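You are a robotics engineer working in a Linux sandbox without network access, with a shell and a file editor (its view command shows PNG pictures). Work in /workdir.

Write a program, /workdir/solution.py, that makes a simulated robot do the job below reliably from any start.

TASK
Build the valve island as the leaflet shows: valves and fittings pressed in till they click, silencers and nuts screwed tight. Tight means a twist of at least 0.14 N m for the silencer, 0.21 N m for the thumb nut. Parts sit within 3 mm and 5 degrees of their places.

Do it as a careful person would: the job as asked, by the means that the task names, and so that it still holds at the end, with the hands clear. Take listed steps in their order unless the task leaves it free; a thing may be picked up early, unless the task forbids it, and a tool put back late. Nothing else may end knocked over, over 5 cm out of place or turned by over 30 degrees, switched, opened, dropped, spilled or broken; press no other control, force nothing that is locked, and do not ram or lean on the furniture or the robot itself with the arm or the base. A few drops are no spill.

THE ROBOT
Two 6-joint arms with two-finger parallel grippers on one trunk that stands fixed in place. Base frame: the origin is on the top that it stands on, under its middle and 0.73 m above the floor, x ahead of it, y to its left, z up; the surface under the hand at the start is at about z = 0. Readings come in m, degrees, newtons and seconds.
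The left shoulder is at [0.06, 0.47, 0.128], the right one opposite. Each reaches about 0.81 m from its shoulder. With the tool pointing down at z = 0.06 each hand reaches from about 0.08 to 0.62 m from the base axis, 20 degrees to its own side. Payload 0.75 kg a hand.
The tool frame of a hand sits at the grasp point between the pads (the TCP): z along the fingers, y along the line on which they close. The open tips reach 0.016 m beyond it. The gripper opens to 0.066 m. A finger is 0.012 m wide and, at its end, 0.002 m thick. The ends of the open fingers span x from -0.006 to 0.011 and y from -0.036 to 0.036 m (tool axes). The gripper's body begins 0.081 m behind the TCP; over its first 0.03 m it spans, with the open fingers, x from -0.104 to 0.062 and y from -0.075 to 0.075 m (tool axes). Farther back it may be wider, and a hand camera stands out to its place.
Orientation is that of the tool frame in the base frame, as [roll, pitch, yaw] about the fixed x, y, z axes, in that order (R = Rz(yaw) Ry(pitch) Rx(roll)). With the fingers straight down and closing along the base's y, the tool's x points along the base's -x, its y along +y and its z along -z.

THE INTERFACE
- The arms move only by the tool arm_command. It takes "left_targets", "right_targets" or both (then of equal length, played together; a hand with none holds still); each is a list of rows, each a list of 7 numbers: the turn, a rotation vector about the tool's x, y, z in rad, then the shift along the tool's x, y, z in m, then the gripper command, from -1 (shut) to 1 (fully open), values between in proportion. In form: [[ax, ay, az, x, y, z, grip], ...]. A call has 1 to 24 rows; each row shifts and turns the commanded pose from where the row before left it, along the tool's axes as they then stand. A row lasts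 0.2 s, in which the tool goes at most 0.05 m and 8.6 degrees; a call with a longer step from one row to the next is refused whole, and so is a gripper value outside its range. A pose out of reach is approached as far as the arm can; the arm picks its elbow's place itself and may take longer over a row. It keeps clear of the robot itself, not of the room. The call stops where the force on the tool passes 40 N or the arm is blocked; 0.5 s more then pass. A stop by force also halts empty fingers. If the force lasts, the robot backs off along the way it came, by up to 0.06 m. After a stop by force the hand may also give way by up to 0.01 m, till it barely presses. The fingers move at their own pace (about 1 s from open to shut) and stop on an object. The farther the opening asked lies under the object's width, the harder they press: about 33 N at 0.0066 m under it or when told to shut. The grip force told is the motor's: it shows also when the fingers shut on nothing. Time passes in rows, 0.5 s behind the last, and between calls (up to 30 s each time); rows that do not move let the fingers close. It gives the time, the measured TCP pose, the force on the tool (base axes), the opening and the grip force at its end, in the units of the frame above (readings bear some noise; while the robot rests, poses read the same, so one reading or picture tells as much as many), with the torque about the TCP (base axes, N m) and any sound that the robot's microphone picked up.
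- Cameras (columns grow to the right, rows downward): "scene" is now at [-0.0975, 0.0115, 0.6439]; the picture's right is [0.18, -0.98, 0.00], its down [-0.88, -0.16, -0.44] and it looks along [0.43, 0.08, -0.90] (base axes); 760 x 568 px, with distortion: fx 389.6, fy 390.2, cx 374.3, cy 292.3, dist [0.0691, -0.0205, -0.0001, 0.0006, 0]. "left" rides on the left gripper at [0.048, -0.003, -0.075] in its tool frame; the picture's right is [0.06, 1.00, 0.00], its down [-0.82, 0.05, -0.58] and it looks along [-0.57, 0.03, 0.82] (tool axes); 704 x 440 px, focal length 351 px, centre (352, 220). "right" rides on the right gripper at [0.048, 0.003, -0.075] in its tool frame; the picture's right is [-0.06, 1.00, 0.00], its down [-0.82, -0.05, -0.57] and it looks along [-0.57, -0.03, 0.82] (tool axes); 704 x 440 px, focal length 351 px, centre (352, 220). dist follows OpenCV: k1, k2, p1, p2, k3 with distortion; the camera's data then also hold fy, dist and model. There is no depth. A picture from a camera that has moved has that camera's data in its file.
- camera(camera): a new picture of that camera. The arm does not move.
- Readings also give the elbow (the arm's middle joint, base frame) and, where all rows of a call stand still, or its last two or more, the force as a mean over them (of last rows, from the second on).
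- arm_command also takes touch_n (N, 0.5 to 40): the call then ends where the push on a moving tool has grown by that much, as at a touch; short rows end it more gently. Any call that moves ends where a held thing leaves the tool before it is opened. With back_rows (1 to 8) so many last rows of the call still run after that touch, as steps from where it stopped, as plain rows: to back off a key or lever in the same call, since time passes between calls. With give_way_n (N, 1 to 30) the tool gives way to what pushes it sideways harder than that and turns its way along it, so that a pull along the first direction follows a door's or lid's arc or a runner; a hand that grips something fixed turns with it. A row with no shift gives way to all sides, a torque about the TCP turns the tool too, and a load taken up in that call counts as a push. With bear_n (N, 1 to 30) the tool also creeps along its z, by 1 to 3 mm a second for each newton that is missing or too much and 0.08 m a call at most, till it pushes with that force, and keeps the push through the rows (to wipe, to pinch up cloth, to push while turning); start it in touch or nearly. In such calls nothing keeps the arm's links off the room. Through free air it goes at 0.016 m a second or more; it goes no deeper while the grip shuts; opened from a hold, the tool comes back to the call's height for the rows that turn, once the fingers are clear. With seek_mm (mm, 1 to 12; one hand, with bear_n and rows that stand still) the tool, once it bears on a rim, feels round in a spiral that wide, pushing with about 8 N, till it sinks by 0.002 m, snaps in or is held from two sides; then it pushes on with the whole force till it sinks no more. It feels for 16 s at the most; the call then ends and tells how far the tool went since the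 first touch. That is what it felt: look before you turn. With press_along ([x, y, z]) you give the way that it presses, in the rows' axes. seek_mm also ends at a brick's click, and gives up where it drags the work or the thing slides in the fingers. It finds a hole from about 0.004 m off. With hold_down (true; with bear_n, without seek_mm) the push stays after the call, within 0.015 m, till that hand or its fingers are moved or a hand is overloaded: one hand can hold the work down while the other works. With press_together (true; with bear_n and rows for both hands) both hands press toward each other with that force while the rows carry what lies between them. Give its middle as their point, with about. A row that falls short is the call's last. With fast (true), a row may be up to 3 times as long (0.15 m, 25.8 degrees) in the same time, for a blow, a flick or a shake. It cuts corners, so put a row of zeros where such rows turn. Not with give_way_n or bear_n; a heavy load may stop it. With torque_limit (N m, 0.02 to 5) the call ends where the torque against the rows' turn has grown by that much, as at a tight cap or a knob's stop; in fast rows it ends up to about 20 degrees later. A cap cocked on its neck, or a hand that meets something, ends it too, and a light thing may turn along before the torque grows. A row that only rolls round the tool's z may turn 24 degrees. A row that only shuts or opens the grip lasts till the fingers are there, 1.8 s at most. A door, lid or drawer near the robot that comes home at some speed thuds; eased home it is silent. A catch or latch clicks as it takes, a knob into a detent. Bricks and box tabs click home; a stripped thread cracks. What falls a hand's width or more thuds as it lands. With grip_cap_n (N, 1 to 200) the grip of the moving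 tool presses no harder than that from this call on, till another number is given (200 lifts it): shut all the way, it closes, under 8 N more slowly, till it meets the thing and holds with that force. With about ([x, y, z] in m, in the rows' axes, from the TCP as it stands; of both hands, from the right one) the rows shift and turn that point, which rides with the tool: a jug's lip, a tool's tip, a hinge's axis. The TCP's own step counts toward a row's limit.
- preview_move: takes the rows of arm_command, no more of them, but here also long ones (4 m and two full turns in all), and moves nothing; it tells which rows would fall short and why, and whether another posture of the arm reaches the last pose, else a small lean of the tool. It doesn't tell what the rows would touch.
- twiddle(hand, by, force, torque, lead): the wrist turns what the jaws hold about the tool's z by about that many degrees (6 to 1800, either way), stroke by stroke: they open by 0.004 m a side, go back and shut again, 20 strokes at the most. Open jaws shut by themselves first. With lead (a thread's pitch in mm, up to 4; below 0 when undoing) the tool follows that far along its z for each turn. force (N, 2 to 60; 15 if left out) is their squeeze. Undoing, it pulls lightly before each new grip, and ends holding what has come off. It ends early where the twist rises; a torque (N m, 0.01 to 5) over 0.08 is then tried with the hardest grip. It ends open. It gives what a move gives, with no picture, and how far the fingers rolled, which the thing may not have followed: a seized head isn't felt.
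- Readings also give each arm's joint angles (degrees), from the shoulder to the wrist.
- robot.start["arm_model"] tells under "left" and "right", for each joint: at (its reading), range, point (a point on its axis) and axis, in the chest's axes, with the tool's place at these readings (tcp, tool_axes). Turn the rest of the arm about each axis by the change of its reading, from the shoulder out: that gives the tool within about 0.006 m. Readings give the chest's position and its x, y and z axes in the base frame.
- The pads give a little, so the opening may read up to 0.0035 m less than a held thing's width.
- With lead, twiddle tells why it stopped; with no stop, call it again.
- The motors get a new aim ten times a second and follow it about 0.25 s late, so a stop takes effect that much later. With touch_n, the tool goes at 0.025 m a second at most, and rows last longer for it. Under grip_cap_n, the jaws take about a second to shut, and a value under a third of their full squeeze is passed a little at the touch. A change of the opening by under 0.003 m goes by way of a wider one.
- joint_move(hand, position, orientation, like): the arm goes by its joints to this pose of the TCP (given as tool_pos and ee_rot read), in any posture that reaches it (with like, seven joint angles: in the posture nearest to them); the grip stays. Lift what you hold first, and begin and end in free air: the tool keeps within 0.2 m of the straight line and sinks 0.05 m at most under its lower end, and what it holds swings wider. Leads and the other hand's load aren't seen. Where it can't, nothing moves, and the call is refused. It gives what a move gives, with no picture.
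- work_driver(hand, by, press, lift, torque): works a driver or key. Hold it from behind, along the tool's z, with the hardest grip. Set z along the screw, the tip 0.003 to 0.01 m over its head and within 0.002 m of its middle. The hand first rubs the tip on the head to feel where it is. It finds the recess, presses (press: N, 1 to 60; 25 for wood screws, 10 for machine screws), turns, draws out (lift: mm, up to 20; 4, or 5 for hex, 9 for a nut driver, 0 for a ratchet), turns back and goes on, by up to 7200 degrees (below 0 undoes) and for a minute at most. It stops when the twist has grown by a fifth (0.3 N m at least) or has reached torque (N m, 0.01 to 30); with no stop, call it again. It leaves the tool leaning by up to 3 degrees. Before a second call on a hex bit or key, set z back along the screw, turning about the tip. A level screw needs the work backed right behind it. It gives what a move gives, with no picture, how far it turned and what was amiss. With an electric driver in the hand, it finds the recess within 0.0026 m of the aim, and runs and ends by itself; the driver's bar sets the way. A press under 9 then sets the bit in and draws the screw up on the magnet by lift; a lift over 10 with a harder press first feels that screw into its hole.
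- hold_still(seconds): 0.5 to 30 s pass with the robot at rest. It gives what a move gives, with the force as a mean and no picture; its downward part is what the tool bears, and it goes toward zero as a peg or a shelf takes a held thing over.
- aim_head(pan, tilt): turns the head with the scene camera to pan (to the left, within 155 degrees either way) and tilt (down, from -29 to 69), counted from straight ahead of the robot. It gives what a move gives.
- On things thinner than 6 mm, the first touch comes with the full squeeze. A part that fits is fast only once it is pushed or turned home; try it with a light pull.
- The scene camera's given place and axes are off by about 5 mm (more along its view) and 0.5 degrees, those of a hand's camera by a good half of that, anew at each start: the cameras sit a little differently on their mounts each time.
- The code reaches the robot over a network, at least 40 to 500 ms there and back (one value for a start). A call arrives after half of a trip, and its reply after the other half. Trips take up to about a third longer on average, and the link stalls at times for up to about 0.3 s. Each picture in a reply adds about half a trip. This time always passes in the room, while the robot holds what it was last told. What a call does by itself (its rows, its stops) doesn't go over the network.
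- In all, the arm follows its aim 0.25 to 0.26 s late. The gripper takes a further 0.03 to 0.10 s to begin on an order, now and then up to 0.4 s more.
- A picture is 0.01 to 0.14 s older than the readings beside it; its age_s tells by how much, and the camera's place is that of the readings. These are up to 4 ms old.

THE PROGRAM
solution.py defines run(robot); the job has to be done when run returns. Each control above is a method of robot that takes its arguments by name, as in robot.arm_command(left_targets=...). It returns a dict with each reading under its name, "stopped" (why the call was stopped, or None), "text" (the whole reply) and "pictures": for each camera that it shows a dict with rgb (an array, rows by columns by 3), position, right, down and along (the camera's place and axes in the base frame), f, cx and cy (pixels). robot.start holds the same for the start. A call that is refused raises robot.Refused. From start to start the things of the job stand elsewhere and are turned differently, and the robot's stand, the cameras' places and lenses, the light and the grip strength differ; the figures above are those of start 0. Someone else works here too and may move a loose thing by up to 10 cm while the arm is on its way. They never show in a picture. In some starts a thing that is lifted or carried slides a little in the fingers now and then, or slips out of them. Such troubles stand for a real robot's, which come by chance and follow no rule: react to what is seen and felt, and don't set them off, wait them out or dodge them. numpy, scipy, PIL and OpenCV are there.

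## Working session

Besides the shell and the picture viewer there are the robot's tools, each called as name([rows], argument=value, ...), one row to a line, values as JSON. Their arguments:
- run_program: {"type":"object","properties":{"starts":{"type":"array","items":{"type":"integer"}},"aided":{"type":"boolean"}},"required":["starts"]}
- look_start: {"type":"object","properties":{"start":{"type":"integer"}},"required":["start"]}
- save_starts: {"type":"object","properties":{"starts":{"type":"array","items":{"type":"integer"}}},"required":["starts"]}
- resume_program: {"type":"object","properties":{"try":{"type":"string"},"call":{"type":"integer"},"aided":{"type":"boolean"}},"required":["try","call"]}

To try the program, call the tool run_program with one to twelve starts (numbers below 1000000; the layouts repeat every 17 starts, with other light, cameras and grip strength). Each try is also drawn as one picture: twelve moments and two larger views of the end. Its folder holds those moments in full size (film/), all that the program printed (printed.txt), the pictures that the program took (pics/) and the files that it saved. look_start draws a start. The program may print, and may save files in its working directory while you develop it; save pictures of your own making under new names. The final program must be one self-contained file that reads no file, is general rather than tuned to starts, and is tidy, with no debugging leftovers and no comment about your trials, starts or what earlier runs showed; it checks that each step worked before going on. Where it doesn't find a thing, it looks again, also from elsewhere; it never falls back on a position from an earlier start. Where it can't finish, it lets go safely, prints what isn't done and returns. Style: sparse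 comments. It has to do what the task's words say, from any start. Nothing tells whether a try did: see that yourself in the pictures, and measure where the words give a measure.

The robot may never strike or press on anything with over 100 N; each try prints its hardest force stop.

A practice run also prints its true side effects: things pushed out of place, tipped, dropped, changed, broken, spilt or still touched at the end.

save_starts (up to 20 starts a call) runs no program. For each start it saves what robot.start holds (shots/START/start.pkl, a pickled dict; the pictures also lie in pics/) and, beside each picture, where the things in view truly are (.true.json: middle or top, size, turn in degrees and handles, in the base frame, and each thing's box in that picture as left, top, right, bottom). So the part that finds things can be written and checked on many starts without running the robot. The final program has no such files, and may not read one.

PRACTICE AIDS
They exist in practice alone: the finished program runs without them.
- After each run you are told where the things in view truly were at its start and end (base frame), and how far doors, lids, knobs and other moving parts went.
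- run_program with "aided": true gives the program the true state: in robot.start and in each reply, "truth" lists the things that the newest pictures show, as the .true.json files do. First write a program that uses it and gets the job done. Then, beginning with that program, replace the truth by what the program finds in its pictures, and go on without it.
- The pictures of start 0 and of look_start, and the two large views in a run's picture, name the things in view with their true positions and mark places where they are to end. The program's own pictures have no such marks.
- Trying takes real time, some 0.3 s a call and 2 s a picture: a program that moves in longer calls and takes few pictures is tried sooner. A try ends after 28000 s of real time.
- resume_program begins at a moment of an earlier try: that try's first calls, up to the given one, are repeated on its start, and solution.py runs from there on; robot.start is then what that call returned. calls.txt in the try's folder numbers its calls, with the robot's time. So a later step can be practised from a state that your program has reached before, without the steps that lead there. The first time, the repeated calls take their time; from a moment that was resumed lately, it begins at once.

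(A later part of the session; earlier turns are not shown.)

```bash
cd /workdir && cat src/45_survey.py src/50_room.py src/55_plan.py
```

```text
class Overhead(View):
    """A picture turned as if its camera looked straight down on the table."""
    PIXEL, FAR, SIDE = 1.6 * MM, 0.66, 0.45

    def __init__(self, view, eye):
        self.eye = rigid(np.array([[0., -1, 0], [-1, 0, 0], [0, 0, -1]]), eye[:3, 3])
        self.h, self.w = 440, 560
        self.f = np.full(2, eye[2, 3] / self.PIXEL)
        self.c = np.array([self.SIDE - eye[1, 3], self.FAR - eye[0, 3]]) / self.PIXEL
        rays = self.ray(pixels(self)) @ self.eye[:3, :3].T @ eye[:3, :3]
        self.img = view.sample(np.clip(view.project(rays), -9, 2000))


def pixels(view):
    return np.stack(np.meshgrid(np.arange(view.w), np.arange(view.h)), -1)


def ramp(x, a, b):
    return np.clip((x - a) / (b - a), 0, 1)


def in_axes(R, doubt):
    """Information in a thing's axes from doubts about turn and shift in other axes."""
    A = np.kron(np.eye(2), R)
    return A.T @ np.diag(1 / np.square(doubt)) @ A


def refit(view, eye, shape, W, blocked=None, reach=(3, 2)):
    """Fits a thing that stays on its support."""
    T = inv(eye) @ W
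    T, score, _ = fit(view, shape, T, (T, in_axes(W[:3, :3], [1e-3, 1e-3, 0.1, 0.005, 0.005, 1e-4])), blocked, reach)
    return eye @ T, score


def find_manifold(view, eye, shape, near, radius):
    top = Overhead(view, eye)
    poses = [inv(top.eye) @ rigid(turn('z', yaw), [*near, 0]) for yaw in range(0, 360, 3)]
    found = []
    for T, _, shift in slide(top, shape, poses, radius / top.PIXEL, None)[:16]:
        W = moved(top.eye @ T, -0.96 * top.PIXEL * np.array([shift[1], shift[0], 0]))
        found += [refit(view, eye, shape, W @ rigid(turn('z', half)), None, (4, 2)) for half in (0, 180)]
    return max(found, key=lambda f: f[1])


def find_leaflet(view, eye):
    """The sheet leans back and bears four by two dark drawings; gives the middle of its lower edge."""
    def sheet(across, up):
        return np.array([(v * np.sin(LEAN), u, v * np.cos(LEAN)) for u in across for v in up]) * MM

    grey = cv2.GaussianBlur(np.log(view.img.mean(2) + 5), (0, 0), 2)
    columns, rows = [-154, -52, 50, 152], (68, 196)
    dark = sheet(columns, rows)
    light = [sheet(np.add(columns, du), np.add(rows, dv)) for du, dv in ((0, -45), (5, 42), (50, -20), (-50, -20))]
    grid = np.stack(np.meshgrid(np.arange(0.38, 0.7, 0.005), np.arange(-0.4, 0.4, 0.005), [0]), -1).reshape(-1, 1, 3)
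    best = None, 0.1
    for yaw in range(-30, 31, 3):
        d, *l = (view.sample(view.project(apply(inv(eye), grid + p @ turn('z', yaw).T)), grey) for p in [dark] + light)
        score = np.minimum(np.min(l, 0) - d, 0.7).mean(1)
        if score.max() > best[1]:
            best = rigid(turn('z', yaw), grid[score.argmax(), 0]), score.max()
    return best


class Scan:
    """Finds loose things in one picture by matching drawings of them with its colours."""
    TINTS = {'blue': 0, 'navy': 0, 'green': 1, 'red': 2, 'yellow': 3, 'bronze': 3, 'brass': 3, 'black': 4}

    def __init__(self, view, eye, blocked):
        self.view, self.eye, self.blocked = view, eye, blocked
        x, y, _ = view.ground(eye, pixels(view)).transpose(2, 0, 1)
        self.table = (x > -0.1) & (x < 0.66) & (np.abs(y) < 0.62) & (np.hypot(x, y) < 0.76) & (blocked == 0)
        white = np.percentile(view.img[self.table], 60, 0) if self.table.any() else 255
        hue, colour, light = cv2.split(cv2.cvtColor(np.float32(view.img / white), cv2.COLOR_RGB2HSV))
        vivid = ramp(colour, 0.15, 0.4) * ramp(light, 0.12, 0.22)
        self.maps = [vivid * ramp(np.abs((hue - h + 180) % 360 - 180), w + 8, w) for h, w in ((222, 20), (137, 25), (2, 14), (42, 14))]
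        self.maps.append(ramp(light, 0.66, 0.5) * (1 - vivid))
        self.free = [np.float32(blocked == 0) for _ in self.maps]

    def paint(self, shape, W, size, origin=(0, 0)):
        tints = [self.TINTS.get(c, 8) + 1 for c in shape.colours]
        canvas = shape.draw(self.view, inv(self.eye) @ W, np.zeros(size, np.uint8), tints, origin)
        return {t - 1: np.uint8(canvas == t) for t in set(tints) - {9}}

    def hide(self, shape, W):
        margin = int(np.clip(4 * MM * self.view.f[0] / np.linalg.norm((W - self.eye)[:3, 3]), 2, 10))
        for tint, mask in self.paint(shape, W, self.table.shape).items():
            self.free[tint] *= 1 - cv2.dilate(mask, np.ones((2 * margin + 1,) * 2))

    def match(self, shape, W, main, reach):
        """The share of overlap between drawing and colours at the best shift, and the pose there."""
        uv = self.view.project(apply(inv(self.eye) @ W, shape.points))
        low, high = np.floor(uv.min(0)).astype(int) - 5, np.ceil(uv.max(0)).astype(int) + 6
        if (high - low).max() > 900:
            return 0.0, W
        size, middle = tuple(high - low + 2 * reach), tuple((low + high - 1) / 2)
        both, either = 0, 1e-3
        for tint, mask in self.paint(shape, W, (high - low)[::-1], low).items():
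            free = cv2.getRectSubPix(self.free[tint], size, middle)
            seen = cv2.getRectSubPix(self.maps[tint], size, middle) * free
            around = cv2.dilate(mask, np.ones((9, 9))) if tint == main else mask
            hit, near, shown = (cv2.matchTemplate(a, np.float32(b), cv2.TM_CCORR) for a, b in ((seen, mask), (seen, around), (free, mask)))
            both = both + 2 * hit
            either = either + near + 0.6 * shown + 0.4 * mask.sum()
        _, score, _, at = cv2.minMaxLoc(both / either)
        a, b = self.view.ground(self.eye, [middle, np.add(middle, at) - reach], apply(W, shape.points)[:, 2].mean())
        return score, moved(W, b - a)

    def main(self, kind):
        k = {'fitting': 2, 'silencer': 2, 'nut': 1, 'rail': 1}.get(kind, 0)
        return self.TINTS[SHAPES[kind].colours[k]], SHAPES[kind].corners[k]

    def guesses(self, kind, count, floor):
        shape = SHAPES[kind]
        main, body = self.main(kind)
        width = np.sort(np.ptp(body, axis=0))[1] * self.view.f[0] / self.eye[2, 3] / 1.2
        blobs = self.maps[main] * self.free[main]
        blobs = (cv2.GaussianBlur(blobs, (0, 0), width / 3) - 0.7 * cv2.blur(blobs, (int(4 * width),) * 2)) * self.table
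        peaks = np.argwhere((blobs > 0.08) & (blobs == cv2.dilate(blobs, np.ones((int(1.5 * width),) * 2))))
        long = np.ptp(shape.points[:, 0]) > 0.1
        for v, u in sorted(peaks, key=lambda p: -blobs[tuple(p)])[:count + 4]:
            found = []
            for rest in RESTS[kind]:
                yaws = [0] if kind in ROUND and rest[1] % 180 == 0 else range(0, 360 if rest[0] == 103 else 180, 5) if long else range(0, 360, 15)
                tried = []
                for yaw in yaws:
                    W = resting(kind, rest, yaw)
                    centre = apply(W, body.mean(0))
                    z = centre[2] + ('rack' not in kind) * floor(*(self.view.ground(self.eye, (u, v), centre[2] + h) for h in (0, 0.022)))
                    W = moved(W, self.view.ground(self.eye, (u, v), z) - centre)
                    tried.append(self.match(shape, W, main, int(width * (0.6 if kind in ROUND else 1.3))))
                for overlap, W in sorted(tried, key=lambda t: -t[0])[:2]:
                    if overlap > 0.35:
                        W, edges = refit(self.view, self.eye, shape, W, self.blocked)
                        found.append((max(overlap, self.match(shape, W, main, 1)[0]) + 0.4 * edges - 0.08 * (rest != (0, 0)), kind, W, main))
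                if any(f[0] > 1.05 for f in found):
                    break
            if found:
                yield max(found, key=lambda f: f[0])

    def find(self, wanted, floor, taken):
        """Large things first, so that their colours aren't taken for small ones; none lies where room is taken."""
        things = []
        for group in (('long rack', 'wide rack'), ('rail',), ('silencer', *STATIONS), ('nut',), ('fitting',)):
            guesses = [g for kind in group if kind in wanted for g in self.guesses(kind, wanted.count(kind), floor)]
            for worth, kind, W, main in sorted(guesses, key=lambda g: -g[0]):
                overlap = self.match(SHAPES[kind], W, main, 1)[0]
                DEBUG.append((kind, W, worth, overlap))  # dbg
                thing = Thing(kind, W)
                likely = min(overlap + 0.3, worth) > (0.65 if kind == 'fitting' else 0.87) and taken.distances(thing.middle()[None])[0] > 2 * MM
                if likely and sum(t.kind == kind for t in things) < wanted.count(kind):
                    things.append(thing)
                    self.hide(thing.shape, W)
        return things


def fixtures(arms):
    """The mast and the arms' feet."""
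    solids = [lathe([(52, 0), (52, 15)]), block(-36, 36, -36, 36, 0, 70)]
    solids += [lathe([(23, z - 50), (23, z)], -0.33 * (z - 70)) for z in range(100, 451, 50)]
    for arm in arms:
        x, y = arm.chain.base[:2] / MM
        solids += [lathe([(112, 0), (112, 22)], x, y), lathe([(72, 0), (72, 165)], x, y), block(x - 210, x, y - 65, y + 65, 0, 70)]
    return solids


@lru_cache
def hand(gap):
    """Points on the hand in its own frame, and the room that each should be given."""
    pts = []
    for h in (0, 5, 11, 18, 26, 35, 45, 56, 68, 82):
        for x in np.linspace(max(-5 - 0.33 * h, -30), min(10 + 0.12 * h, 18), 3 + h // 25):
            pts += [(x, side * min(gap / 2 + y, 75), 16 - h) for y in np.linspace(0.1 * h, 2 + 0.45 * h, 2 + h // 25) for side in (-1, 1)]
    pts += [(x, y, -81) for x in range(-40, 30, 23) for y in range(-75, 76, 25)]
    pts += [(x, y, z) for x, z in ((48, -70), (62, -81), (62, -110), (-70, -85), (-104, -92), (-130, -120), (-130, -155)) for y in (-32, 0, 32)]
    pts += [(x, y, z) for x, y in ((-45, -45), (-45, 45), (45, -45), (45, 45), (0, -75), (0, 75)) for z in (-115, -160, -210)]
    pts = np.array(pts) * MM
    return pts, 0.03 * (16 * MM - pts[:, 2])


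class Room:
    """What stands on the table, as upright boxes and cylinders."""

    def __init__(self, solids):
        rows = []
        for v in solids:
            (x, y), (w, h), angle = cv2.minAreaRect(np.float32(v[:, :2]))
            r = min(w, h) / 2 if len(v) > 30 and abs(w - h) < 0.3 * MM else 0
            rows.append((x, y, np.cos(np.radians(angle)), np.sin(np.radians(angle)), w / 2 - r, h / 2 - r, r, v[:, 2].max()))
        self.rows = np.array(rows)

    def distances(self, pts, far=0.06):
        x, y, _, _, w, h, r, top = self.rows.T
        low, high = pts.min(0), pts.max(0)
        near = (np.hypot(np.clip(x, low[0], high[0]) - x, np.clip(y, low[1], high[1]) - y) < np.hypot(w, h) + r + far) & (top > low[2] - far)
        x, y, c, s, w, h, r, top = self.rows[near].T
        dx, dy, up = pts[:, :1] - x, pts[:, 1:2] - y, pts[:, 2:] - top
        flat = corner(np.abs(dx * c + dy * s) - w, np.abs(dy * c - dx * s) - h) - r
        return corner(flat, up).min(1, initial=far)

    def clearance(self, T, gap):
        pts, pad = hand(round(gap / MM))
        pts = apply(T, pts)
        return min((np.minimum(self.distances(pts[k], 0.03), pts[k, 2] + 3 * MM) - pad[k]).min() for k in (pad < 1.5 * MM, pad >= 1.5 * MM))


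def corner(a, b):
    return np.where((a > 0) & (b > 0), np.sqrt(a * a + b * b), np.maximum(a, b))


# Where to hold a part: point (mm), roll and yaw of the jaws, width, how far the fingertips may pass the point, and extra cost.
GRIPS = {'fitting': [((0, 0, 19), 0, 0, 15, (4, 2), 0)] + [((0, 0, 15.5), roll, 0, 31, (4.5,), 1) for roll in (-90, 90)],
         'silencer': [((0, 0, 31), 0, 0, 24, (9, 5), 0)] + [((0, 0, 25.5), roll, 0, 51, (6,), 1) for roll in (-90, 90)],
         'nut': [((0, 0, 21), 0, 0, 27.6, (10, 4), 0)] + [((0, 0, 13.5), roll, 0, 27, (7,), 1) for roll in (-90, 90)],
         'rail': [((x, 0, 17), 0, 0, 11.2, (7,), abs(x) / 15) for x in (0, -25, 25)],
         **dict.fromkeys(STATIONS, [((0, 0, 24), 0, yaw, 21.6 if yaw % 180 else 60, (9, 5), 0.3 * (yaw % 180 > 0)) for yaw in (0, 90, 180, 270)]
                         + [((0, 2, 24), roll, 0, 25.8, (7,), 1) for roll in (-90, 90)])}
# How far above its seat a part meets the manifold (m).
ENTRY = {'fitting': 0.011, 'silencer': 0.009, 'rail': 0.026, 'nut': 0.0205, **dict.fromkeys(STATIONS, 0.011)}
# Length of the thread (mm) and the twist to end at. A nut rubs on the rail before it is home, so it is given more to spare.
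THREADS = {'silencer': (5, 0.24), 'nut': (8, 0.41)}
PITCH = 1.25


class Grasp:
    def __init__(self, kind, T, point, width, spare=0.016, cost=0.0):
        self.kind, self.T, self.point, self.width, self.cost = kind, T, point, width, cost
        self.wide, self.loose = min(width + spare, 0.066), min(width + (0.014 if kind in THREADS else 0.008), 0.066)
        self.slant = np.degrees(np.arccos(np.clip(-T[2, 2], -1, 1)))

    def poses(self, W):
        spins = range(0, 360, 15) if self.kind in ROUND else (0, 180) if self.kind == 'rail' else (0,)
        return [W @ rigid(turn('z', spin)) @ self.T for spin in spins]


@lru_cache
def grasps(kind):
    found = []
    for point, roll, yaw, width, bites, cost in GRIPS[kind]:
        pitches = (0, 10, 20, 30) if kind == 'rail' else (0, 10, 20, 30, 40, 45, 50, 70, 90, 120, 135)
        if roll:
            pitches = (0,) if kind in ROUND else (70, 90, 110)
        point = np.array(point) * MM
        for pitch in sorted({*pitches, *np.negative(pitches)}, key=abs):
            T = rigid(turn('x', roll), point) @ pointing(np.zeros(3), yaw, pitch)
            ways = [(2 * (kind not in THREADS), bite, 16, 0.5 * k) for k, bite in enumerate(bites)]
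            if roll or abs(pitch) in (0, 70, 90):
                ways += [(x, bites[-1], 8, 2.5) for x in (-2, 2, 6)]
            found += [Grasp(kind, T @ rigid(None, [-x * MM, 0, (bite - 16) * MM]), point, width * MM, spare * MM, cost + more) for x, bite, spare, more in ways]
    return found


def above(arm, T, height, slanting=True):
    """The way to a pose: straight down at last, along the fingers before that."""
    back = slanting * max(height - 0.03, 0) * T[:3, 2] / T[2, 2] * [1, 1, 0]
    lifted = moved(T, back + [0, 0, height])
    return arm.leaned(lifted, (T if slanting else lifted)[:3, 3])


def strain(arm, T, gap, room, lift, give=0.0):
    """What it costs to put the hand there; infinite where it can't go."""
    if T[2, 2] > -0.6 or abs(T[2, 1]) > 0.35:
        return np.inf
    margin = arm.margin(T) + give / MM
    if margin > 0 and lift:
        margin = min(margin, arm.margin(raised(T, lift)) + give / MM)
    clear = room.clearance(T, gap) + give if margin > 0 else -1
    if clear < 0:
        return np.inf
    return 2 / (1 + margin / 1.5) + 3 / (1 + clear / (2 * MM)) + np.arccos(min(-T[2, 2], 1)) + 0.05 * abs(arm.solve(T)[5])


class Planner:
    def __init__(self, arms, fixed, island, things, failures, phantoms=()):
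        self.arms, self.fixed, self.island, self.things, self.failures, self.phantoms = arms, fixed, island, things, failures, phantoms
        self.memo = {}

    def room(self, without=None):
        if without not in self.memo:
            self.memo[without] = Room(self.fixed + [v for t in self.things + [self.island] if t is not without for v in t.solids()])
        return self.memo[without]

    def best(self, arm, grasp, poses, gap, part, lift=0.03):
        costs = [strain(arm, T, gap, self.room(part), lift) for T in poses]
        costs = [c + 1.5 * sum(side == arm.side and np.abs(F - T).max() < 0.3 and np.abs(F - T)[:, 3].max() < 0.015 for side, F in self.failures)
                 if c < np.inf else c for c, T in zip(costs, poses)]
        return costs

    def take(self, arm, grasp, part, W):
        poses = grasp.poses(W)
        costs = self.best(arm, grasp, poses, grasp.wide, part)
        return min(costs) + grasp.cost, poses[np.argmin(costs)]

    def give(self, arm, grasp, part, seat):
        """Cost, tool pose at the seat and, for a screw, the degrees that one stroke can turn it."""
        if grasp.slant > 35:
            return np.inf, None, 0
        poses = grasp.poses(self.island.T @ rigid(None, np.array(seat) * MM))
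        costs = np.array(self.best(arm, grasp, poses, grasp.loose, part, ENTRY[grasp.kind] + 0.008))
        strokes = np.zeros(len(poses))
        if grasp.kind in THREADS:
            rolls = [arm.solve(T)[5] if c < 2.6 + np.radians(grasp.slant) else np.nan for T, c in zip(poses, costs)]
            for k in range(len(poses)):
                while strokes[k] < 300 and 0 < rolls[k - int(strokes[k] / 15) - 1] - rolls[k - int(strokes[k] / 15)] < 1:
                    strokes[k] += 15
            costs = np.where(strokes >= 45, 0.3 * costs + 150 / (strokes + 1) + grasp.slant / 12, np.inf)
        else:
            mouth = np.array([seat]) * MM + [0, 0, ENTRY[grasp.kind] + MM]
            for k in np.flatnonzero(costs < costs.min() + 0.5):
                eye = (inv(self.island.T) @ raised(poses[k], 0.03) @ arm.lens)[:3, 3]
                costs[k] += 0.5 * self.island.shape.hides(eye, mouth)[0]
            costs += grasp.slant / 25 + 2 * (grasp.slant > 25)
        k = np.argmin(costs)
        return costs[k], poses[k], strokes[k]

    def sweep(self, arm, part, way):
        """How far the hand can turn round a screw from where it is: clockwise (1) or back (-1)."""
        T, pivot, roll = arm.pose(), apply(arm.pose() @ arm.G, np.zeros(3)), arm.q[5] - 0.1 * way
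        for degrees in range(15, 316, 15):
            P = about(pivot, turn('z', -degrees * way)) @ T
            if strain(arm, P, arm.gap, self.room(part), 0, MM) == np.inf or (arm.solve(P)[5] - roll) * way < 0:
                break
            roll = arm.solve(P)[5]
        return degrees - 15

    def gives(self, part, seat):
        key = part.kind, seat
        if key not in self.memo:
            found = [(self.give(arm, g, part, seat)[0], arm, g) for arm in self.arms for g in grasps(part.kind)]
            self.memo[key] = sorted((f for f in found if f[0] < np.inf), key=lambda f: f[0] + f[2].cost)
        return self.memo[key]

    def direct(self, part, W, seats, most=None):
        """The cheapest way from W into one of the seats: cost, arm, grasp, tool pose at W, seat."""
        best = np.inf, None, None, None, None
        for seat in seats:
            for cost, arm, grasp in self.gives(part, seat)[:most]:
                if cost + grasp.cost + 0.3 > best[0]:
                    break
                more, T = self.take(arm, grasp, part, W)
                if cost + more < best[0]:
                    best = cost + more, arm, grasp, T, seat
        return best

    def spots(self, part, arms):
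        """Free places on the table, those that these arms reach well first."""
        grid = np.array([(x, y, 0.0) for x in np.arange(0.08, 0.5, 0.02) for y in np.arange(-0.38, 0.39, 0.02)])
        free = self.room(part).distances(grid) - (0.02 if part.kind in ROUND else 0.03)
        for phantom in self.phantoms:
            free = np.minimum(free, np.linalg.norm(grid - phantom.middle(), axis=1) - 0.08)
        cost = sum(np.abs(np.linalg.norm((grid - arm.chain.base)[:, :2], axis=1) - 0.38) ** 2 for arm in arms) - free
        chosen = []
        for k in np.argsort(cost):
            if free[k] > 0.01 and len(chosen) < 9 and all(np.linalg.norm(grid[k] - c) > 0.045 for c in chosen):
                chosen.append(grid[k])
        return chosen

    def onward(self, part, W, seats):
        """Roughly what it costs to go on from there."""
        if W[2, 2] > 0.9:
            return min(self.direct(part, W, seats[:1], 3)[0], 20) if seats else 0
        righting = [g for g in grasps(part.kind) if 38 < g.slant - (80 if W[2, 2] < -0.5 else 0) < 56 and g.cost < 0.4]
        return 20 - 10 * W[2, 2] + min([20] + [self.take(arm, g, part, W)[0] for arm in self.arms for g in righting])

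    def set_down(self, arm, grasp, part, seats):
        """The best place to leave the part for a new grip: cost and tool pose."""
        takers = {arm} | {next(iter(self.gives(part, seat)), (0, arm))[1] for seat in seats[:1]}
        best = np.inf, None
        for rest in RESTS[part.kind]:
            poses = grasp.poses(resting(part.kind, rest, 0))
            P = min(poses, key=lambda T: T[2, 2] + abs(T[2, 1]))
            if P[2, 2] > -0.6 or best[0] < 20 * (rest != (0, 0)):
                continue
            for spot in self.spots(part, takers):
                for yaw in range(0, 360, 30):
                    T = rigid(turn('z', yaw), spot) @ P
                    W = T @ inv(grasp.T)
                    cost = self.best(arm, grasp, [T], grasp.wide, part)[0]
                    if cost < best[0]:
                        free = self.room(part).distances(apply(W, np.vstack([part.shape.p[::20], part.shape.points[::3]]))).min()
                        cost += 0.02 / free if free > 0.012 else np.inf
                    if cost < best[0]:
                        key = part, np.round(W[:3, 2:] if part.kind in ROUND else W, 3).tobytes()
                        if key not in self.memo:
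                            self.memo[key] = self.onward(part, W, seats)
                        cost += self.memo[key]
                    if cost < best[0]:
                        best = cost, T
        return best

    def by_table(self, part, seats):
        best = np.inf, None, None, None, None
        for low, high in ((0, 56), (56, 100), (100, 180)):
            for arm in self.arms:
                takes = [(*self.take(arm, g, part, part.T), g) for g in grasps(part.kind) if low <= g.slant < high]
                for cost, T, grasp in sorted(takes, key=lambda t: t[0])[:5]:
                    if cost + 3 + 20 * (low > 0) < best[0]:
                        cost += 1.5 + self.set_down(arm, grasp, part, seats)[0]
                        if cost < best[0]:
                            best = cost, arm, grasp, T, None
        return best

    def clear_way(self, part):
        """A move that takes away a loose neighbour which keeps the fingers from the part."""
        gaps = [(np.linalg.norm(t.middle() - part.middle()), t) for t in self.things if t is not part and t.kind in GRIPS]
        for gap, other in sorted(gaps, key=lambda g: g[0]):
            without = Planner(self.arms, self.fixed, self.island, [t for t in self.things if t is not other], self.failures)
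            if gap < 0.13 and any(without.take(arm, g, part, part.T)[0] < np.inf for arm in self.arms for g in grasps(part.kind)):
                move = self.by_table(other, [])
                if move[0] < np.inf:
                    return *move, other
        return np.inf, None, None, None, None, None

    def next_move(self, todo):
        """Part, arm, grasp, tool pose and seat; no seat where the part has to be set down first."""
        with open('plans.pkl', 'ab') as f: pickle.dump(([a.error for a in self.arms], self.fixed, self.island.T, [(t.kind, t.T, t.trust) for t in self.things], self.failures, todo), f)  # dbg
        parts = [(t, [seat for kind, seat in todo if kind == t.kind]) for t in self.things if any(kind == t.kind for kind, _ in todo)]
        moves = [(*self.direct(part, part.T, seats), part) for part, seats in parts]
        if min((m[0] for m in moves), default=0) > 5:
            moves += [(*self.by_table(part, seats), part) for part, seats in parts]
        if min((m[0] for m in moves), default=0) == np.inf:
            moves += [self.clear_way(part) for part, _ in parts]
        cost, arm, grasp, T, seat, part = min(moves, key=lambda m: m[0], default=[np.inf] + [None] * 5)
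        log('plan %.1f' % cost, part and part.kind, arm and arm.side, grasp and (round(grasp.width / MM), round(grasp.slant), grasp.cost), seat)  # dbg
        return (part, arm, grasp, T, seat) if cost < np.inf else None
```

```bash
cd /workdir && cat src/60_watch.py
```

```text
class Watch:
    """Knows what stands where, and keeps that up to date from the pictures."""

    def __init__(self, robot):
        self.arms = [Arm(robot, side) for side in ('left', 'right')]
        self.head = Head(robot)
        self.tracker = Tracker()
        for camera in self.arms + [self.head]:
            self.tracker.add(camera, camera.DOUBT)
        self.todo = list(STEPS)
        self.built = [(SHAPES['manifold'], np.eye(4))]
        self.island = None
        self.fixed = self.screens = fixtures(self.arms)
        self.things, self.phantoms, self.failures = [], [], []

    def planner(self):
        return Planner(self.arms, self.fixed, self.island, self.things, self.failures, self.phantoms)

    def seat(self, seat):
        return self.island.T @ rigid(None, np.array(seat) * MM)

    def see(self, camera, thing, view, blocked):
        """Where the picture shows the thing, or None if it isn't near its expected place."""
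        prior = self.tracker.prior(camera, thing)
        T, score, H = locate(view, thing.shape, prior, blocked)
        if score < 0.5 and thing is self.island:
            P = self.tracker.P.copy()
            self.tracker.loosen(thing, [0.01, 0.01, 0.08])
            wider = locate(view, thing.shape, self.tracker.prior(camera, thing), blocked)
            log('  wider %.2f %.2f' % (score, wider[1]))  # dbg
            if wider[1] > score + 0.06:
                T, score, H = wider
            else:
                self.tracker.P = P
        log('  see', dump(view, [(thing.shape, T)], blocked, thing.kind), thing.kind, '%.2f' % score, fmt(inv(prior[0]) @ T))  # dbg
        miss = untwist(inv(prior[0]) @ T)
        if score < (0.27 if thing.trust == 2 and miss @ prior[1] @ miss < 16 else 0.38):
            return None
        self.tracker.update(camera, thing, T, H)
        return camera.eye() @ T

    def screened(self, view, arm, shape, T, blocked):
        """The mask, with those edges of a part added that the island hides."""
        idx, uv = outline(view, shape, T)[:2]
        eye, blocked = inv(self.island.T) @ arm.eye(), blocked.copy()
        for u, v in uv[self.island.shape.hides(eye[:3, 3], apply(eye @ T, shape.p[idx]), 0.5 * MM)]:
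            cv2.circle(blocked, (int(u), int(v)), 6, 1, -1)
        return blocked

    def look(self, arm):
        view = arm.look()
        self.tracker.loosen(arm, arm.DOUBT * (0.025 + 0.05 * min(np.linalg.norm(arm.q - arm.looked), 2)))
        arm.looked = arm.q
        blocked = arm.shade(view)
        if arm.load and not arm.load.seat:
            T = inv(arm.lens) @ arm.G
            T, score = in_jaws(view, arm.load.shape, T, inv(arm.lens) @ arm.taken, arm.lens, self.screened(view, arm, arm.load.shape, T, blocked))
            log('  held', dump(view, [(arm.load.shape, T)], blocked, 'held'), '%.2f' % score, fmt(arm.lens @ T @ inv(arm.G)), 'gap %.1f' % (arm.gap / MM))  # dbg
            if score < 0.35 or arm.gap < arm.grasp.width - 5 * MM:
                raise Setback(f'the {arm.load.kind} is not held as it should be')
            arm.G = arm.lens @ T
            blocked = cv2.dilate(arm.load.shape.draw(view, T, blocked), np.ones((5, 5)))
        return view, blocked

    def jolted(self):
        self.tracker.loosen(self.island, [1.5 * MM, 1.5 * MM, 0.015])

    def see_island(self, arm, view=None, blocked=None):
        if view is None:
            view, blocked = self.look(arm)
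        blocked = blocked.copy()
        for part in self.things:
            for height in (0, 0.008) if part.seat else ():
                blocked |= cv2.dilate(part.shape.draw(view, inv(arm.eye()) @ raised(self.seat(part.seat), height), 0 * blocked), np.ones((9, 9)))
        M = self.see(arm, self.island, view, blocked)
        if M is None:
            raise Setback('the manifold is not where it was')
        self.island.trust = 2
        return M

    def wanted(self):
        return ['long rack', 'wide rack'] + [kind for kind, _ in self.todo]

    def floor(self, low, high):
        """The height of what bears a thing that is either at the low point on the table or at the high one on a plate."""
        for thing in [self.island] + [t for t in self.things if 'rack' in t.kind]:
            plate = thing.shape.corners[0].max(0)
            if any((np.abs(apply(inv(thing.T), p)[:2]) < plate[:2] - inset).all() for p, inset in ((low, 0.003), (high, 0.008))):
                return plate[2]
        return 0.0

    def scan(self, view, eye, blocked=0):
        scan = Scan(view, eye, masked(view, eye, self.screens) | blocked)
        wanted = self.wanted()
        for shape, S in self.built:
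            scan.hide(shape, self.island.T @ S)
        for thing in self.phantoms + [t for t in self.things if t.seat]:
            scan.hide(thing.shape, thing.T)
            if thing.seat:
                wanted.remove(thing.kind)
        found = scan.find(wanted, self.floor, Room(self.island.solids()))
        log('  scan', dump(view, [(t.shape, inv(eye) @ t.T) for t in found], None, 'scan'), len(found), 'of', len(wanted), *['%s lies' % t.kind for t in found if t.T[2, 2] < 0.9])  # dbg
        return found

    def notice(self, found):
        """What was found replaces what was known, unless that was seen from nearer."""
        ranked = [t for t in self.things if t.seat]
        ranked += [next((t for t in self.things if t.trust > f.trust and t.same(f)), f) for f in found]
        ranked += [t for t in self.things if not any(t.same(r) for r in ranked)]
        self.things = []
        for thing in ranked:
            if thing not in self.things and sum(t.kind == thing.kind for t in self.things) < self.wanted().count(thing.kind):
                self.things.append(thing)

    def survey(self, parts=True):
        view = self.head.look()
        if self.island is None:
            leaflet = find_leaflet(view, view.read)[0]
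            if leaflet is not None:
                self.fixed = self.fixed + [apply(leaflet, block(z * np.tan(LEAN) - 8, 195, -215, 215, 0, z + 15)) for z in range(0, 260, 15)]
                self.screens = self.screens + [apply(leaflet, [(z * np.tan(LEAN), y, z) for z in (0.03, 0.3) for y in (-0.215, 0.215)])]
            self.island = Thing('manifold', rigid(None, [0.3, 0, 0]))
        kept = 0 if self.island.slot is None else refit(view, self.head.eye(), self.island.shape, self.island.T)[1]
        if kept < 0.62:
            W, score = find_manifold(view, self.head.eye(), self.island.shape, self.island.T[:2, 3], 0.25)
            log('  manifold %.2f %.2f' % (kept, score), fmt(W))  # dbg
            if max(kept, score) < 0.45:
                raise Setback('the manifold is not in sight')
            if score > kept + 0.03:
                self.island.T = rigid(turn('z', np.degrees(np.arctan2(W[1, 0], W[0, 0]))), [*W[:2, 3], 0])
                self.tracker.add(self.island, [0.012, 0.012, 0.03])
        self.jolted()
        self.see(self.head, self.island, view, None)
        for thing in self.things:
            if thing.seat:
                thing.T = self.seat(thing.seat)
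        if parts:
            self.notice(self.scan(view, self.head.eye()))

    def see_part(self, arm, part):
        """Looks for a loose part at its place; if it isn't so, the picture tells what is there instead."""
        view, blocked = self.look(arm)
        before = part.T
        W = self.see(arm, part, view, blocked)
        if W is not None and part.trust < 2:
            scan = Scan(view, arm.eye(), blocked)
            overlap = scan.match(part.shape, W, scan.main(part.kind)[0], 1)[0]
            log('  overlap %.2f' % overlap)  # dbg
            W = W if overlap > 0.55 else None
        if W is None:
            found = [t for t in self.scan(view, arm.eye(), blocked) if t.kind == part.kind]
            self.things.remove(part)
            if not any(t.same(part) for t in found):
                self.phantoms.append(Thing(part.kind, before))
            for thing in found:
                thing.trust = 1
            self.notice(found)
            raise Setback(f'the {part.kind} is not as it was seen')
        part.trust = 2
        return W

    def height_in_seat(self, arm, part):
        """How far the part stands above its seat, or None if it isn't there."""
        view, blocked = self.look(arm)
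        M = self.see_island(arm, view, blocked)
        S = inv(arm.eye()) @ M @ rigid(None, np.array(part.seat) * MM)
        blocked = self.screened(view, arm, part.shape, S, blocked)
        prior = S, np.diag(1 / np.square([0.02, 0.02, 0.01, 0.5 * MM, 0.5 * MM, 0.008]))
        T, score, _ = max((fit(view, part.shape, S @ rigid(None, [0, 0, h]), prior, blocked, (4, 2)) for h in np.arange(0, ENTRY[part.kind] + 0.002, 0.003)),
                          key=lambda f: f[1])
        log('  seated', dump(view, [(part.shape, T)], blocked, 'seated'), '%.2f' % score, fmt(inv(S) @ T))  # dbg
        return (inv(S) @ T)[2, 3] if score > 0.4 and (inv(S) @ T)[2, 3] > -5 * MM else None
```

```bash
cd /workdir && cat src/70_job.py
```

```text
class Job(Watch):
    SAFE = 0.095

    def __init__(self, robot):
        super().__init__(robot)
        self.calibrated, self.searches, self.trouble = [], 0, None
        for arm in self.arms:
            arm.find_fingers(View(robot.start['pictures'][arm.side]))

    def rise(self, arm, height):
        T = arm.pose()
        if height > 0.004:
            arm.through([above(arm, T, h, False) for h in np.linspace(0, height, 6)[1:]], 0.014)

    def travel(self, arm, T):
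        """Up, across by the joints on a way that is clear, and down."""
        self.rise(arm, self.SAFE - arm.lowest(arm.pose()))
        over = above(arm, T, max(self.SAFE - arm.lowest(T), 0))
        if arm.margin(over) < -8:
            raise Setback('a pose is out of reach')
        room = Room(self.fixed) if self.island is None else self.planner().room()
        for thing in self.things + [self.island] * bool(self.island):
            thing.trust = min(thing.trust, 1)
        s = np.linspace(0, 1, 15)[1:, None]
        ways = []
        for back, fold in ((0, 0), (8, 0), (16, 5), (28, 15), (40, 30), (10, -15)):
            path = arm.q + s * (arm.solve(over) - arm.q) + np.sin(np.pi * s) * np.radians([0, -back, fold, 0, back - fold, 0])
            path[:-1] = np.clip(path[:-1], np.radians(arm.LOW - 8), np.radians(arm.HIGH + 1))
            poses = [arm.chain.forward(q + arm.slack(q)) for q in path[:-1]]
            ways.append((min(min(room.clearance(P, arm.gap), room.distances(arm.bulk(P)).min(), 0.012) for P in poses), path))
        clear, path = max(ways, key=lambda w: w[0])
        if clear < 0.012: log('  way %.1f' % (clear / MM))  # dbg
        if not arm.follow(path):
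            raise Setback('the arm was stopped: ' + arm.reply['stopped'])
        if np.abs(over - T).max() > MM:
            arm.line(T)

    def park(self):
        for arm, side in zip(self.arms, (1, -1)):
            if not arm.load and np.linalg.norm(arm.pose()[:3, 3] - [0.22, 0.6 * side, 0.22]) > 0.05:
                self.travel(arm, pointing([0.22, 0.6 * side, 0.22], 40 * side))

    def calibrate(self, arm):
        """Views of the manifold from different sides tell how the joints are off."""
        if arm in self.calibrated:
            return
        side, target, room = np.sign(arm.chain.base[1]), self.island.T[:3, 3], self.planner().room()
        views = 0
        for yaw, pitch, height in ((-45, 20, 0.19), (-110, 10, 0.16), (0, -20, 0.16), (-70, -15, 0.2), (-150, 0, 0.17), (-20, 0, 0.17)):
            T = arm.leaned(pointing(target + [-0.02, 0.05 * side, height], yaw * side, pitch), target)
            if views < 3 and arm.margin(T) > -2 and room.clearance(T, arm.gap) > 0.02:
                self.travel(arm, T)
                view, blocked = self.look(arm)
                if arm.lens is arm.mount:
                    arm.find_fingers(view)
                views += self.see(arm, self.island, view, blocked) is not None
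                log('  cal', np.degrees(arm.error))  # dbg
        if views < 2:
            raise Setback('the manifold is not where it was')
        self.calibrated.append(arm)

    def descend(self, arm, goal, height, step, slanting=True):
        """Sideways first, then down to this height over the goal."""
        if np.linalg.norm((above(arm, goal, height, slanting) - arm.pose())[:3, 3]) > 0.004:
            arm.through([above(arm, goal, h, slanting) for h in np.linspace((arm.pose() - goal)[2, 3], height, 6)], step)

    def close_in(self, arm, part, T, find):
        """Brings the open jaws round a part; find reads their goal from a new picture."""
        over = max(apply(part.T, part.shape.points)[:, 2].max() + 0.007 - arm.lowest(T), 0.025)
        self.travel(arm, above(arm, T, over + 0.035))
        goal = find()
        for height, within in ((over, 3 * MM), (0, 2 * MM)):
            for _ in range(2):
                self.descend(arm, goal, height, 0.012 if height else 0.007)
                arm.settle(above(arm, goal, height), 0.4 * within, 3)
                goal = find()
                miss = np.linalg.norm((above(arm, goal, height) - arm.pose())[:3, 3])
                log('  miss', fmt(inv(arm.pose()) @ above(arm, goal, height)))  # dbg
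                if miss < within:
                    break
        if miss > 5 * MM:
            raise Setback(f'the fingers do not get round the {part.kind}')
        return goal

    def pick(self, arm, part, grasp, T):
        def find():
            goal = self.see_part(arm, part) @ held
            if self.planner().room(part).clearance(goal, grasp.wide) < -2 * MM:
                raise Setback(f'there is no room for the fingers beside the {part.kind}')
            return goal

        held = inv(part.T) @ T
        self.calibrate(arm)
        self.tracker.add(part, [0.005, 0.005, 0.02 if part.kind in ROUND and part.T[2, 2] > 0.9 else 0.06])
        arm.jaws(grasp.wide)
        goal = self.close_in(arm, part, T, find)
        self.grip(arm, part, grasp, inv(arm.pose()) @ goal @ inv(held))
        self.things.remove(part)
        arm.line(raised(arm.pose(), 0.03), 0.008)
        self.look(arm)

    def grip(self, arm, part, grasp, G):
        arm.jaws(0)
        if not -4.5 * MM < arm.gap - grasp.width < 2.5 * MM:
            gap = arm.gap
            arm.jaws(grasp.loose)
            raise Setback(f'the fingers shut to {gap / MM:.0f} mm on the {part.kind}')
        y = G[:3, :3] @ grasp.T[:3, 1]
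        if part.kind not in ROUND:
            G = about(np.zeros(3), Rot.from_rotvec(np.cross(y, [0, np.sign(y[1]), 0])).as_matrix()) @ G
        G = moved(G, [0, -apply(G, grasp.point)[1], 0])
        arm.load, arm.G, arm.taken, arm.grasp = part, G, G, grasp

    def release(self, arm, gap):
        part, arm.load = arm.load, None
        part.T = arm.pose() @ arm.G
        if part not in self.things:
            self.things.append(part)
        arm.relax()
        arm.jaws(gap)

    def set_down(self, arm, seats):
        part = arm.load
        for grasp in (arm.actual(), arm.grasp):
            T = self.planner().set_down(arm, grasp, part, seats)[1]
            if T is not None:
                break
        else:
            raise Setback(f'there is no place for the {part.kind}')
        W = T @ inv(grasp.T)
        log('  set down', fmt(W))  # dbg
        self.travel(arm, above(arm, T, 0.04))
        try:
            self.look(arm)
            height = 0.012
        except Setback:
            height = 0.038
        T = W @ inv(arm.G)
        if strain(arm, T, 0.0, self.planner().room(), 0) == np.inf:
            T = W @ grasp.T
            T = raised(T, -apply(T @ arm.G, part.shape.points)[:, 2].min())
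        self.descend(arm, T, height, 0.008)
        arm.settle(raised(T, height), 1.2 * MM, 3)
        arm.touch_down(height + 0.012)
        log('  table', fmt(inv(W) @ arm.pose() @ arm.G), arm.force)  # dbg
        self.release(arm, arm.grasp.wide)
        part.T, part.trust = W, 0
        self.rise(arm, 0.03)

    def line_up(self, arm, S):
        """Brings the held part just over the mouth of its seat S; gives the tool's pose at the seat."""
        part = arm.load
        feet = part.shape.points[part.shape.points[:, 2] < 0.1 * MM]
        for k, height in enumerate((0.02,) + (0.005,) * 5):
            M = self.see_island(arm)
            goal = M @ S @ inv(arm.G)
            off = apply(inv(M @ S) @ arm.pose() @ arm.G, feet) - feet
            log('  rel', fmt(inv(M @ S) @ arm.pose() @ arm.G))  # dbg
            if strain(arm, goal, arm.gap, self.planner().room(), 0, 3 * MM) == np.inf:
                return None
            if k > 1 and np.linalg.norm(off[:, :2], axis=1).max() < (0.5 + 0.2 * k) * MM:
                break
            self.descend(arm, goal, ENTRY[part.kind] + height, 0.008, False)
            arm.settle(raised(goal, ENTRY[part.kind] + height), (0.9 if k == 0 else 0.4) * MM, 4)
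        return goal

    def enter(self, arm, goal, S):
        """Feels the part into the mouth; gives the tool's pose at the seat if it went in."""
        entry = ENTRY[arm.load.kind]
        arm.line(raised(goal, entry - (5 if arm.load.kind in ('rail', 'nut') else 3.5) * MM), 0.002)
        log('  down', fmt(inv(goal @ arm.G) @ arm.pose() @ arm.G), arm.force)  # dbg
        for force, sway in ((2, 0), (3, 1.5 * MM), (3, 3 * MM), (4, 4 * MM)):
            if (arm.pose() - goal)[2, 3] < entry - 3 * MM:
                break
            arm.push(force, goal, sway)
            log('  feel', fmt(inv(goal @ arm.G) @ arm.pose() @ arm.G), arm.force)  # dbg
        seat = self.see_island(arm) @ S
        off = inv(seat) @ arm.pose() @ arm.G
        log('  in', fmt(off))  # dbg
        return seat @ inv(arm.G) if off[2, 3] < entry - 2 * MM and np.hypot(*off[:2, 3]) < 3 * MM and off[2, 2] > 0.99 else None

    def deliver(self, arm, seats):
        """Puts the held part into one of the seats; gives the tool's pose there, or None if this grip won't do."""
        part = arm.load
        for attempt in range(4):
            grasp = arm.actual()
            cost, T, _, seat = min(((*self.planner().give(arm, grasp, part, seat), seat) for seat in seats), key=lambda g: g[0])
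            log('  give %.1f' % cost, seat, 'slant %.0f' % grasp.slant)  # dbg
            if cost == np.inf:
                return None
            S = inv(self.island.T) @ T @ arm.G
            hover = above(arm, T, ENTRY[part.kind] + 0.045)
            if np.abs(hover - arm.pose())[:3, :3].max() < 0.3 and np.linalg.norm((hover - arm.pose())[:2, 3]) < 0.025:
                arm.line(hover)
            else:
                self.travel(arm, hover)
            arm.heard = ''
            goal = self.line_up(arm, S)
            if goal is not None:
                goal = self.enter(arm, goal, S)
            if goal is not None:
                part.seat = seat
                return goal
            self.rise(arm, 0.02)
            self.jolted()
        self.failures.append((arm.side, T))
        return None

    def press(self, arm, goal):
        for force, sway in ((6, 0), (10, MM), (14, 0), (18, 0), (18, 1.5 * MM), (23, 0), (28, 0)):
            off = (arm.pose() - goal)[:3, 3]
            if 'snap' in arm.heard or off[2] < -4 * MM or np.hypot(*off[:2]) > 4 * MM:
                break
            arm.push(force, goal, sway)
            log('  press', force, fmt(inv(goal @ arm.G) @ arm.pose() @ arm.G), arm.force, 'snap' in arm.heard)  # dbg
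        return 'snap' in arm.heard

    def lower(self, arm, goal, end):
        """Lets the part down over the studs or into the hole till it rests."""
        for _ in range(5):
            height = (arm.pose() - goal)[2, 3]
            if height < end + 2 * MM:
                break
            arm.line(raised(goal, max(height - 0.008, end + 0.5 * MM)), 0.003)
            if (arm.pose() - goal)[2, 3] > height - 2 * MM:
                arm.push(3, goal, 2 * MM)
            log('  lower', fmt(inv(goal @ arm.G) @ arm.pose() @ arm.G), arm.force)  # dbg
        arm.push(2.5, goal)
        log('  rests', fmt(inv(goal @ arm.G) @ arm.pose() @ arm.G), arm.force)  # dbg
        return (arm.pose() - goal)[2, 3] < end + 3 * MM

    def stroke(self, arm, part, degrees):
        """Turns the screw on by so much at most; tells whether it is tight."""
        length, firm = THREADS[part.kind]
        near, before = 360 * length / PITCH - 250, self.island.T
        twists, forced, tight = [0], part.forced, False
        while degrees > 1 and part.forced < forced + 45 and not tight:
            step = min(degrees, 92, max(near - part.turned, 15 if twists[-1] < 0.1 else 5))
            arm.wind(apply(arm.pose() @ arm.G, np.zeros(3)), step, PITCH * MM)
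            if 'crack' in arm.heard:
                raise Setback('a thread cracked')
            degrees -= step
            part.turned += step
            twists.append(arm.twist() - np.mean(arm.drag))
            if part.turned > near and twists[-1] > 0.55 * firm:
                part.forced += step
                self.tracker.loosen(self.island, [3 * MM, 3 * MM, 0.03])
                self.see_island(arm)
                # Pads that keep slipping, or a manifold that turns along, also tell that the screw is home.
                tight = np.mean(twists[-2:]) > firm or part.forced > 220 or (inv(before) @ self.island.T)[1, 0] < -0.1
        log('  stroke', round(part.turned), *np.round(np.array(twists[1:]) * 100).astype(int), 'gap %.1f' % (arm.gap / MM), 'drag %.2f' % np.mean(arm.drag), 'forced %d swing %.1f' % (part.forced, np.degrees((inv(before) @ self.island.T)[1, 0])))  # dbg
        return tight

    def screw(self, arm, part, goal):
        grasp = arm.grasp
        length = THREADS[part.kind][0]
        if not part.turned:
            self.lower(arm, goal, length * MM)
        limit = part.turned + 360 * length / PITCH + 900
        while not self.stroke(arm, part, self.planner().sweep(arm, part, 1)):
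            self.release(arm, grasp.loose)
            back = self.planner().sweep(arm, part, -1)
            awkward = part.tries == 1 and part.turned > 500 and any(g.slant < grasp.slant - 12 for _, _, g in self.planner().gives(part, part.seat)[:1])
            if part.turned > limit or back < 30 or awkward:
                return False
            arm.wind(part.T[:3, 3], -back)
            if grasp.slant < 5:
                arm.drag.append(-arm.twist())
            self.jolted()
            W = raised(self.see_island(arm) @ rigid(None, np.array(part.seat) * MM), max(length - part.turned * PITCH / 360, 0) * MM)
            side = W[:3, :3].T @ arm.pose()[:3, 1]
            goal = W @ rigid(turn('z', np.degrees(np.arctan2(-side[0], side[1])))) @ grasp.T
            # The jaws centre the screw by themselves; each correction would drag the manifold a little.
            off = inv(arm.pose()) @ goal
            log('  off', back, fmt(off))  # dbg
            if (np.abs(off[:3, 3]) > [3.5 * MM, 2.5 * MM, 2 * MM]).any() or off[2, 2] < np.cos(0.03):
                arm.settle(goal, 0.7 * MM, 4)
            self.grip(arm, part, grasp, inv(grasp.T))
            if part.turned < 500:
                arm.push(2)
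        return True

    def regrip(self, part):
        """Takes hold again of a part that sits in its seat but isn't home."""
        def find():
            height = self.height_in_seat(arm, part)
            if height is None:
                self.things.remove(part)
                raise Setback(f'the {part.kind} is not in its seat')
            part.T = raised(self.seat(part.seat), height)
            return raised(self.island.T @ held, height)

        ways = self.planner().gives(part, part.seat)[:3]
        if not ways:
            raise Setback(f'the {part.kind} is out of reach in its seat')
        _, arm, grasp = ways[part.tries // 2 % len(ways)]
        self.calibrate(arm)
        held = inv(self.island.T) @ self.planner().give(arm, grasp, part, part.seat)[1]
        arm.jaws(grasp.loose)
        part.T = raised(self.seat(part.seat), 0.008)
        self.close_in(arm, part, raised(self.island.T @ held, 0.008), find)
        arm.heard = ''
        self.grip(arm, part, grasp, inv(grasp.T))
        return arm, self.island.T @ held

    def fasten(self, arm, goal):
        part = arm.load
        part.tries += 1
        fast = self.screw(arm, part, goal) if part.kind in THREADS else self.lower(arm, goal, 0) if part.kind == 'rail' else self.press(arm, goal)
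        if arm.load:
            self.release(arm, arm.grasp.loose)
        self.rise(arm, 0.045)
        self.jolted()
        if not fast or part.kind in (*THREADS, 'rail'):
            height = self.height_in_seat(arm, part)
            if part.kind in THREADS:
                fast = fast and (height or 0) < 2.5 * MM
            else:
                fast = height is not None and height < (2.5 if part.kind == 'rail' else 0.8) * MM and (fast or part.tries > 3)
        if not fast:
            raise Setback(f'the {part.kind} is not home')
        self.things.remove(part)
        self.todo.remove((part.kind, part.seat))
        self.built.append((part.shape, rigid(None, np.array(part.seat) * MM)))
        self.island.shape = joined(self.built)
        log('DONE', part.kind, part.seat, 'real %.0f' % (time.time() - STARTED), 'sim', arm.reply['time'])  # dbg

    def look_around(self):
        """Searches the table with the hands' cameras, each time from other sides."""
        self.phantoms = []
        self.searches += 1
        for arm, side in zip(self.arms, (1, -1)):
            arm.jaws(0.066)
            for x, y, yaw in ((0.36, 0.36, -60), (0.34, 0.1, -100), (0.2, 0.14, -20)):
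                T = pointing([x, y * side, 0.2], (yaw + 45 * np.sin(2.4 * self.searches - 2.4)) * side, -10)
                if arm.margin(T) > -5:
                    self.travel(arm, T)
                    view, blocked = self.look(arm)
                    self.notice([t for t in self.scan(view, arm.eye(), blocked) if t.kind in dict(self.due())])
            self.park()

    def due(self):
        """The steps that may be taken now."""
        return [step for step in self.todo if step[0] == self.todo[0][0] or step[0] in STATIONS]

    def unload(self):
        for arm in self.arms:
            if arm.load:
                self.set_down(arm, [seat for kind, seat in self.todo if kind == arm.load.kind])

    def advance(self):
        self.unload()
        self.park()
        self.survey()
        part = next((t for t in self.things if t.seat), None)
        if part:
            return self.fasten(*self.regrip(part))
        move = self.planner().next_move(self.due())
        if move is None:
            self.look_around()
            raise Setback(f'no {self.todo[0][0]} can be taken')
        part, arm, grasp, T, seat = move
        try:
            self.pick(arm, part, grasp, T)
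        except Setback:
            self.failures.append((arm.side, T))
            raise
        goal = self.deliver(arm, [s for kind, s in self.todo if kind == part.kind]) if seat else None
        return self.unload() if goal is None else self.fasten(arm, goal)

    def recover(self):
        """Notes what the hands have lost, and lets go of what sits in a seat."""
        for arm in self.arms:
            if arm.load:
                arm.play([arm.aim] * 4)
                if arm.load.seat:
                    self.release(arm, arm.grasp.loose)
                elif arm.gap < 3.5 * MM:
                    arm.load = None
                    arm.jaws(0.03)

    def let_go(self):
        for arm in self.arms:
            if arm.load:
                arm.touch_down(0.2)
                self.release(arm, arm.grasp.wide)

    def attempt(self, step):
        try:
            self.recover()
            step()
        except (Setback, ValueError, cv2.error) as why:
            self.trouble = why
            log("SETBACK", why, "" if isinstance(why, Setback) else traceback.format_exc())  # dbg

    def work(self):
        idle = 0
        while self.todo and idle < 20:
            left = len(self.todo)
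            self.attempt(self.advance)
            idle = idle + 1 if len(self.todo) == left else 0
        for step in (self.unload, self.unload, self.let_go, self.park, self.park):
            self.attempt(step)


def run(robot):
    job = Job(robot)
    job.work()
    if job.todo:
        print(f"Not done: {', '.join(kind for kind, _ in job.todo)}. Last trouble: {job.trouble}.")
    else:
        print('The valve island is built.')
```

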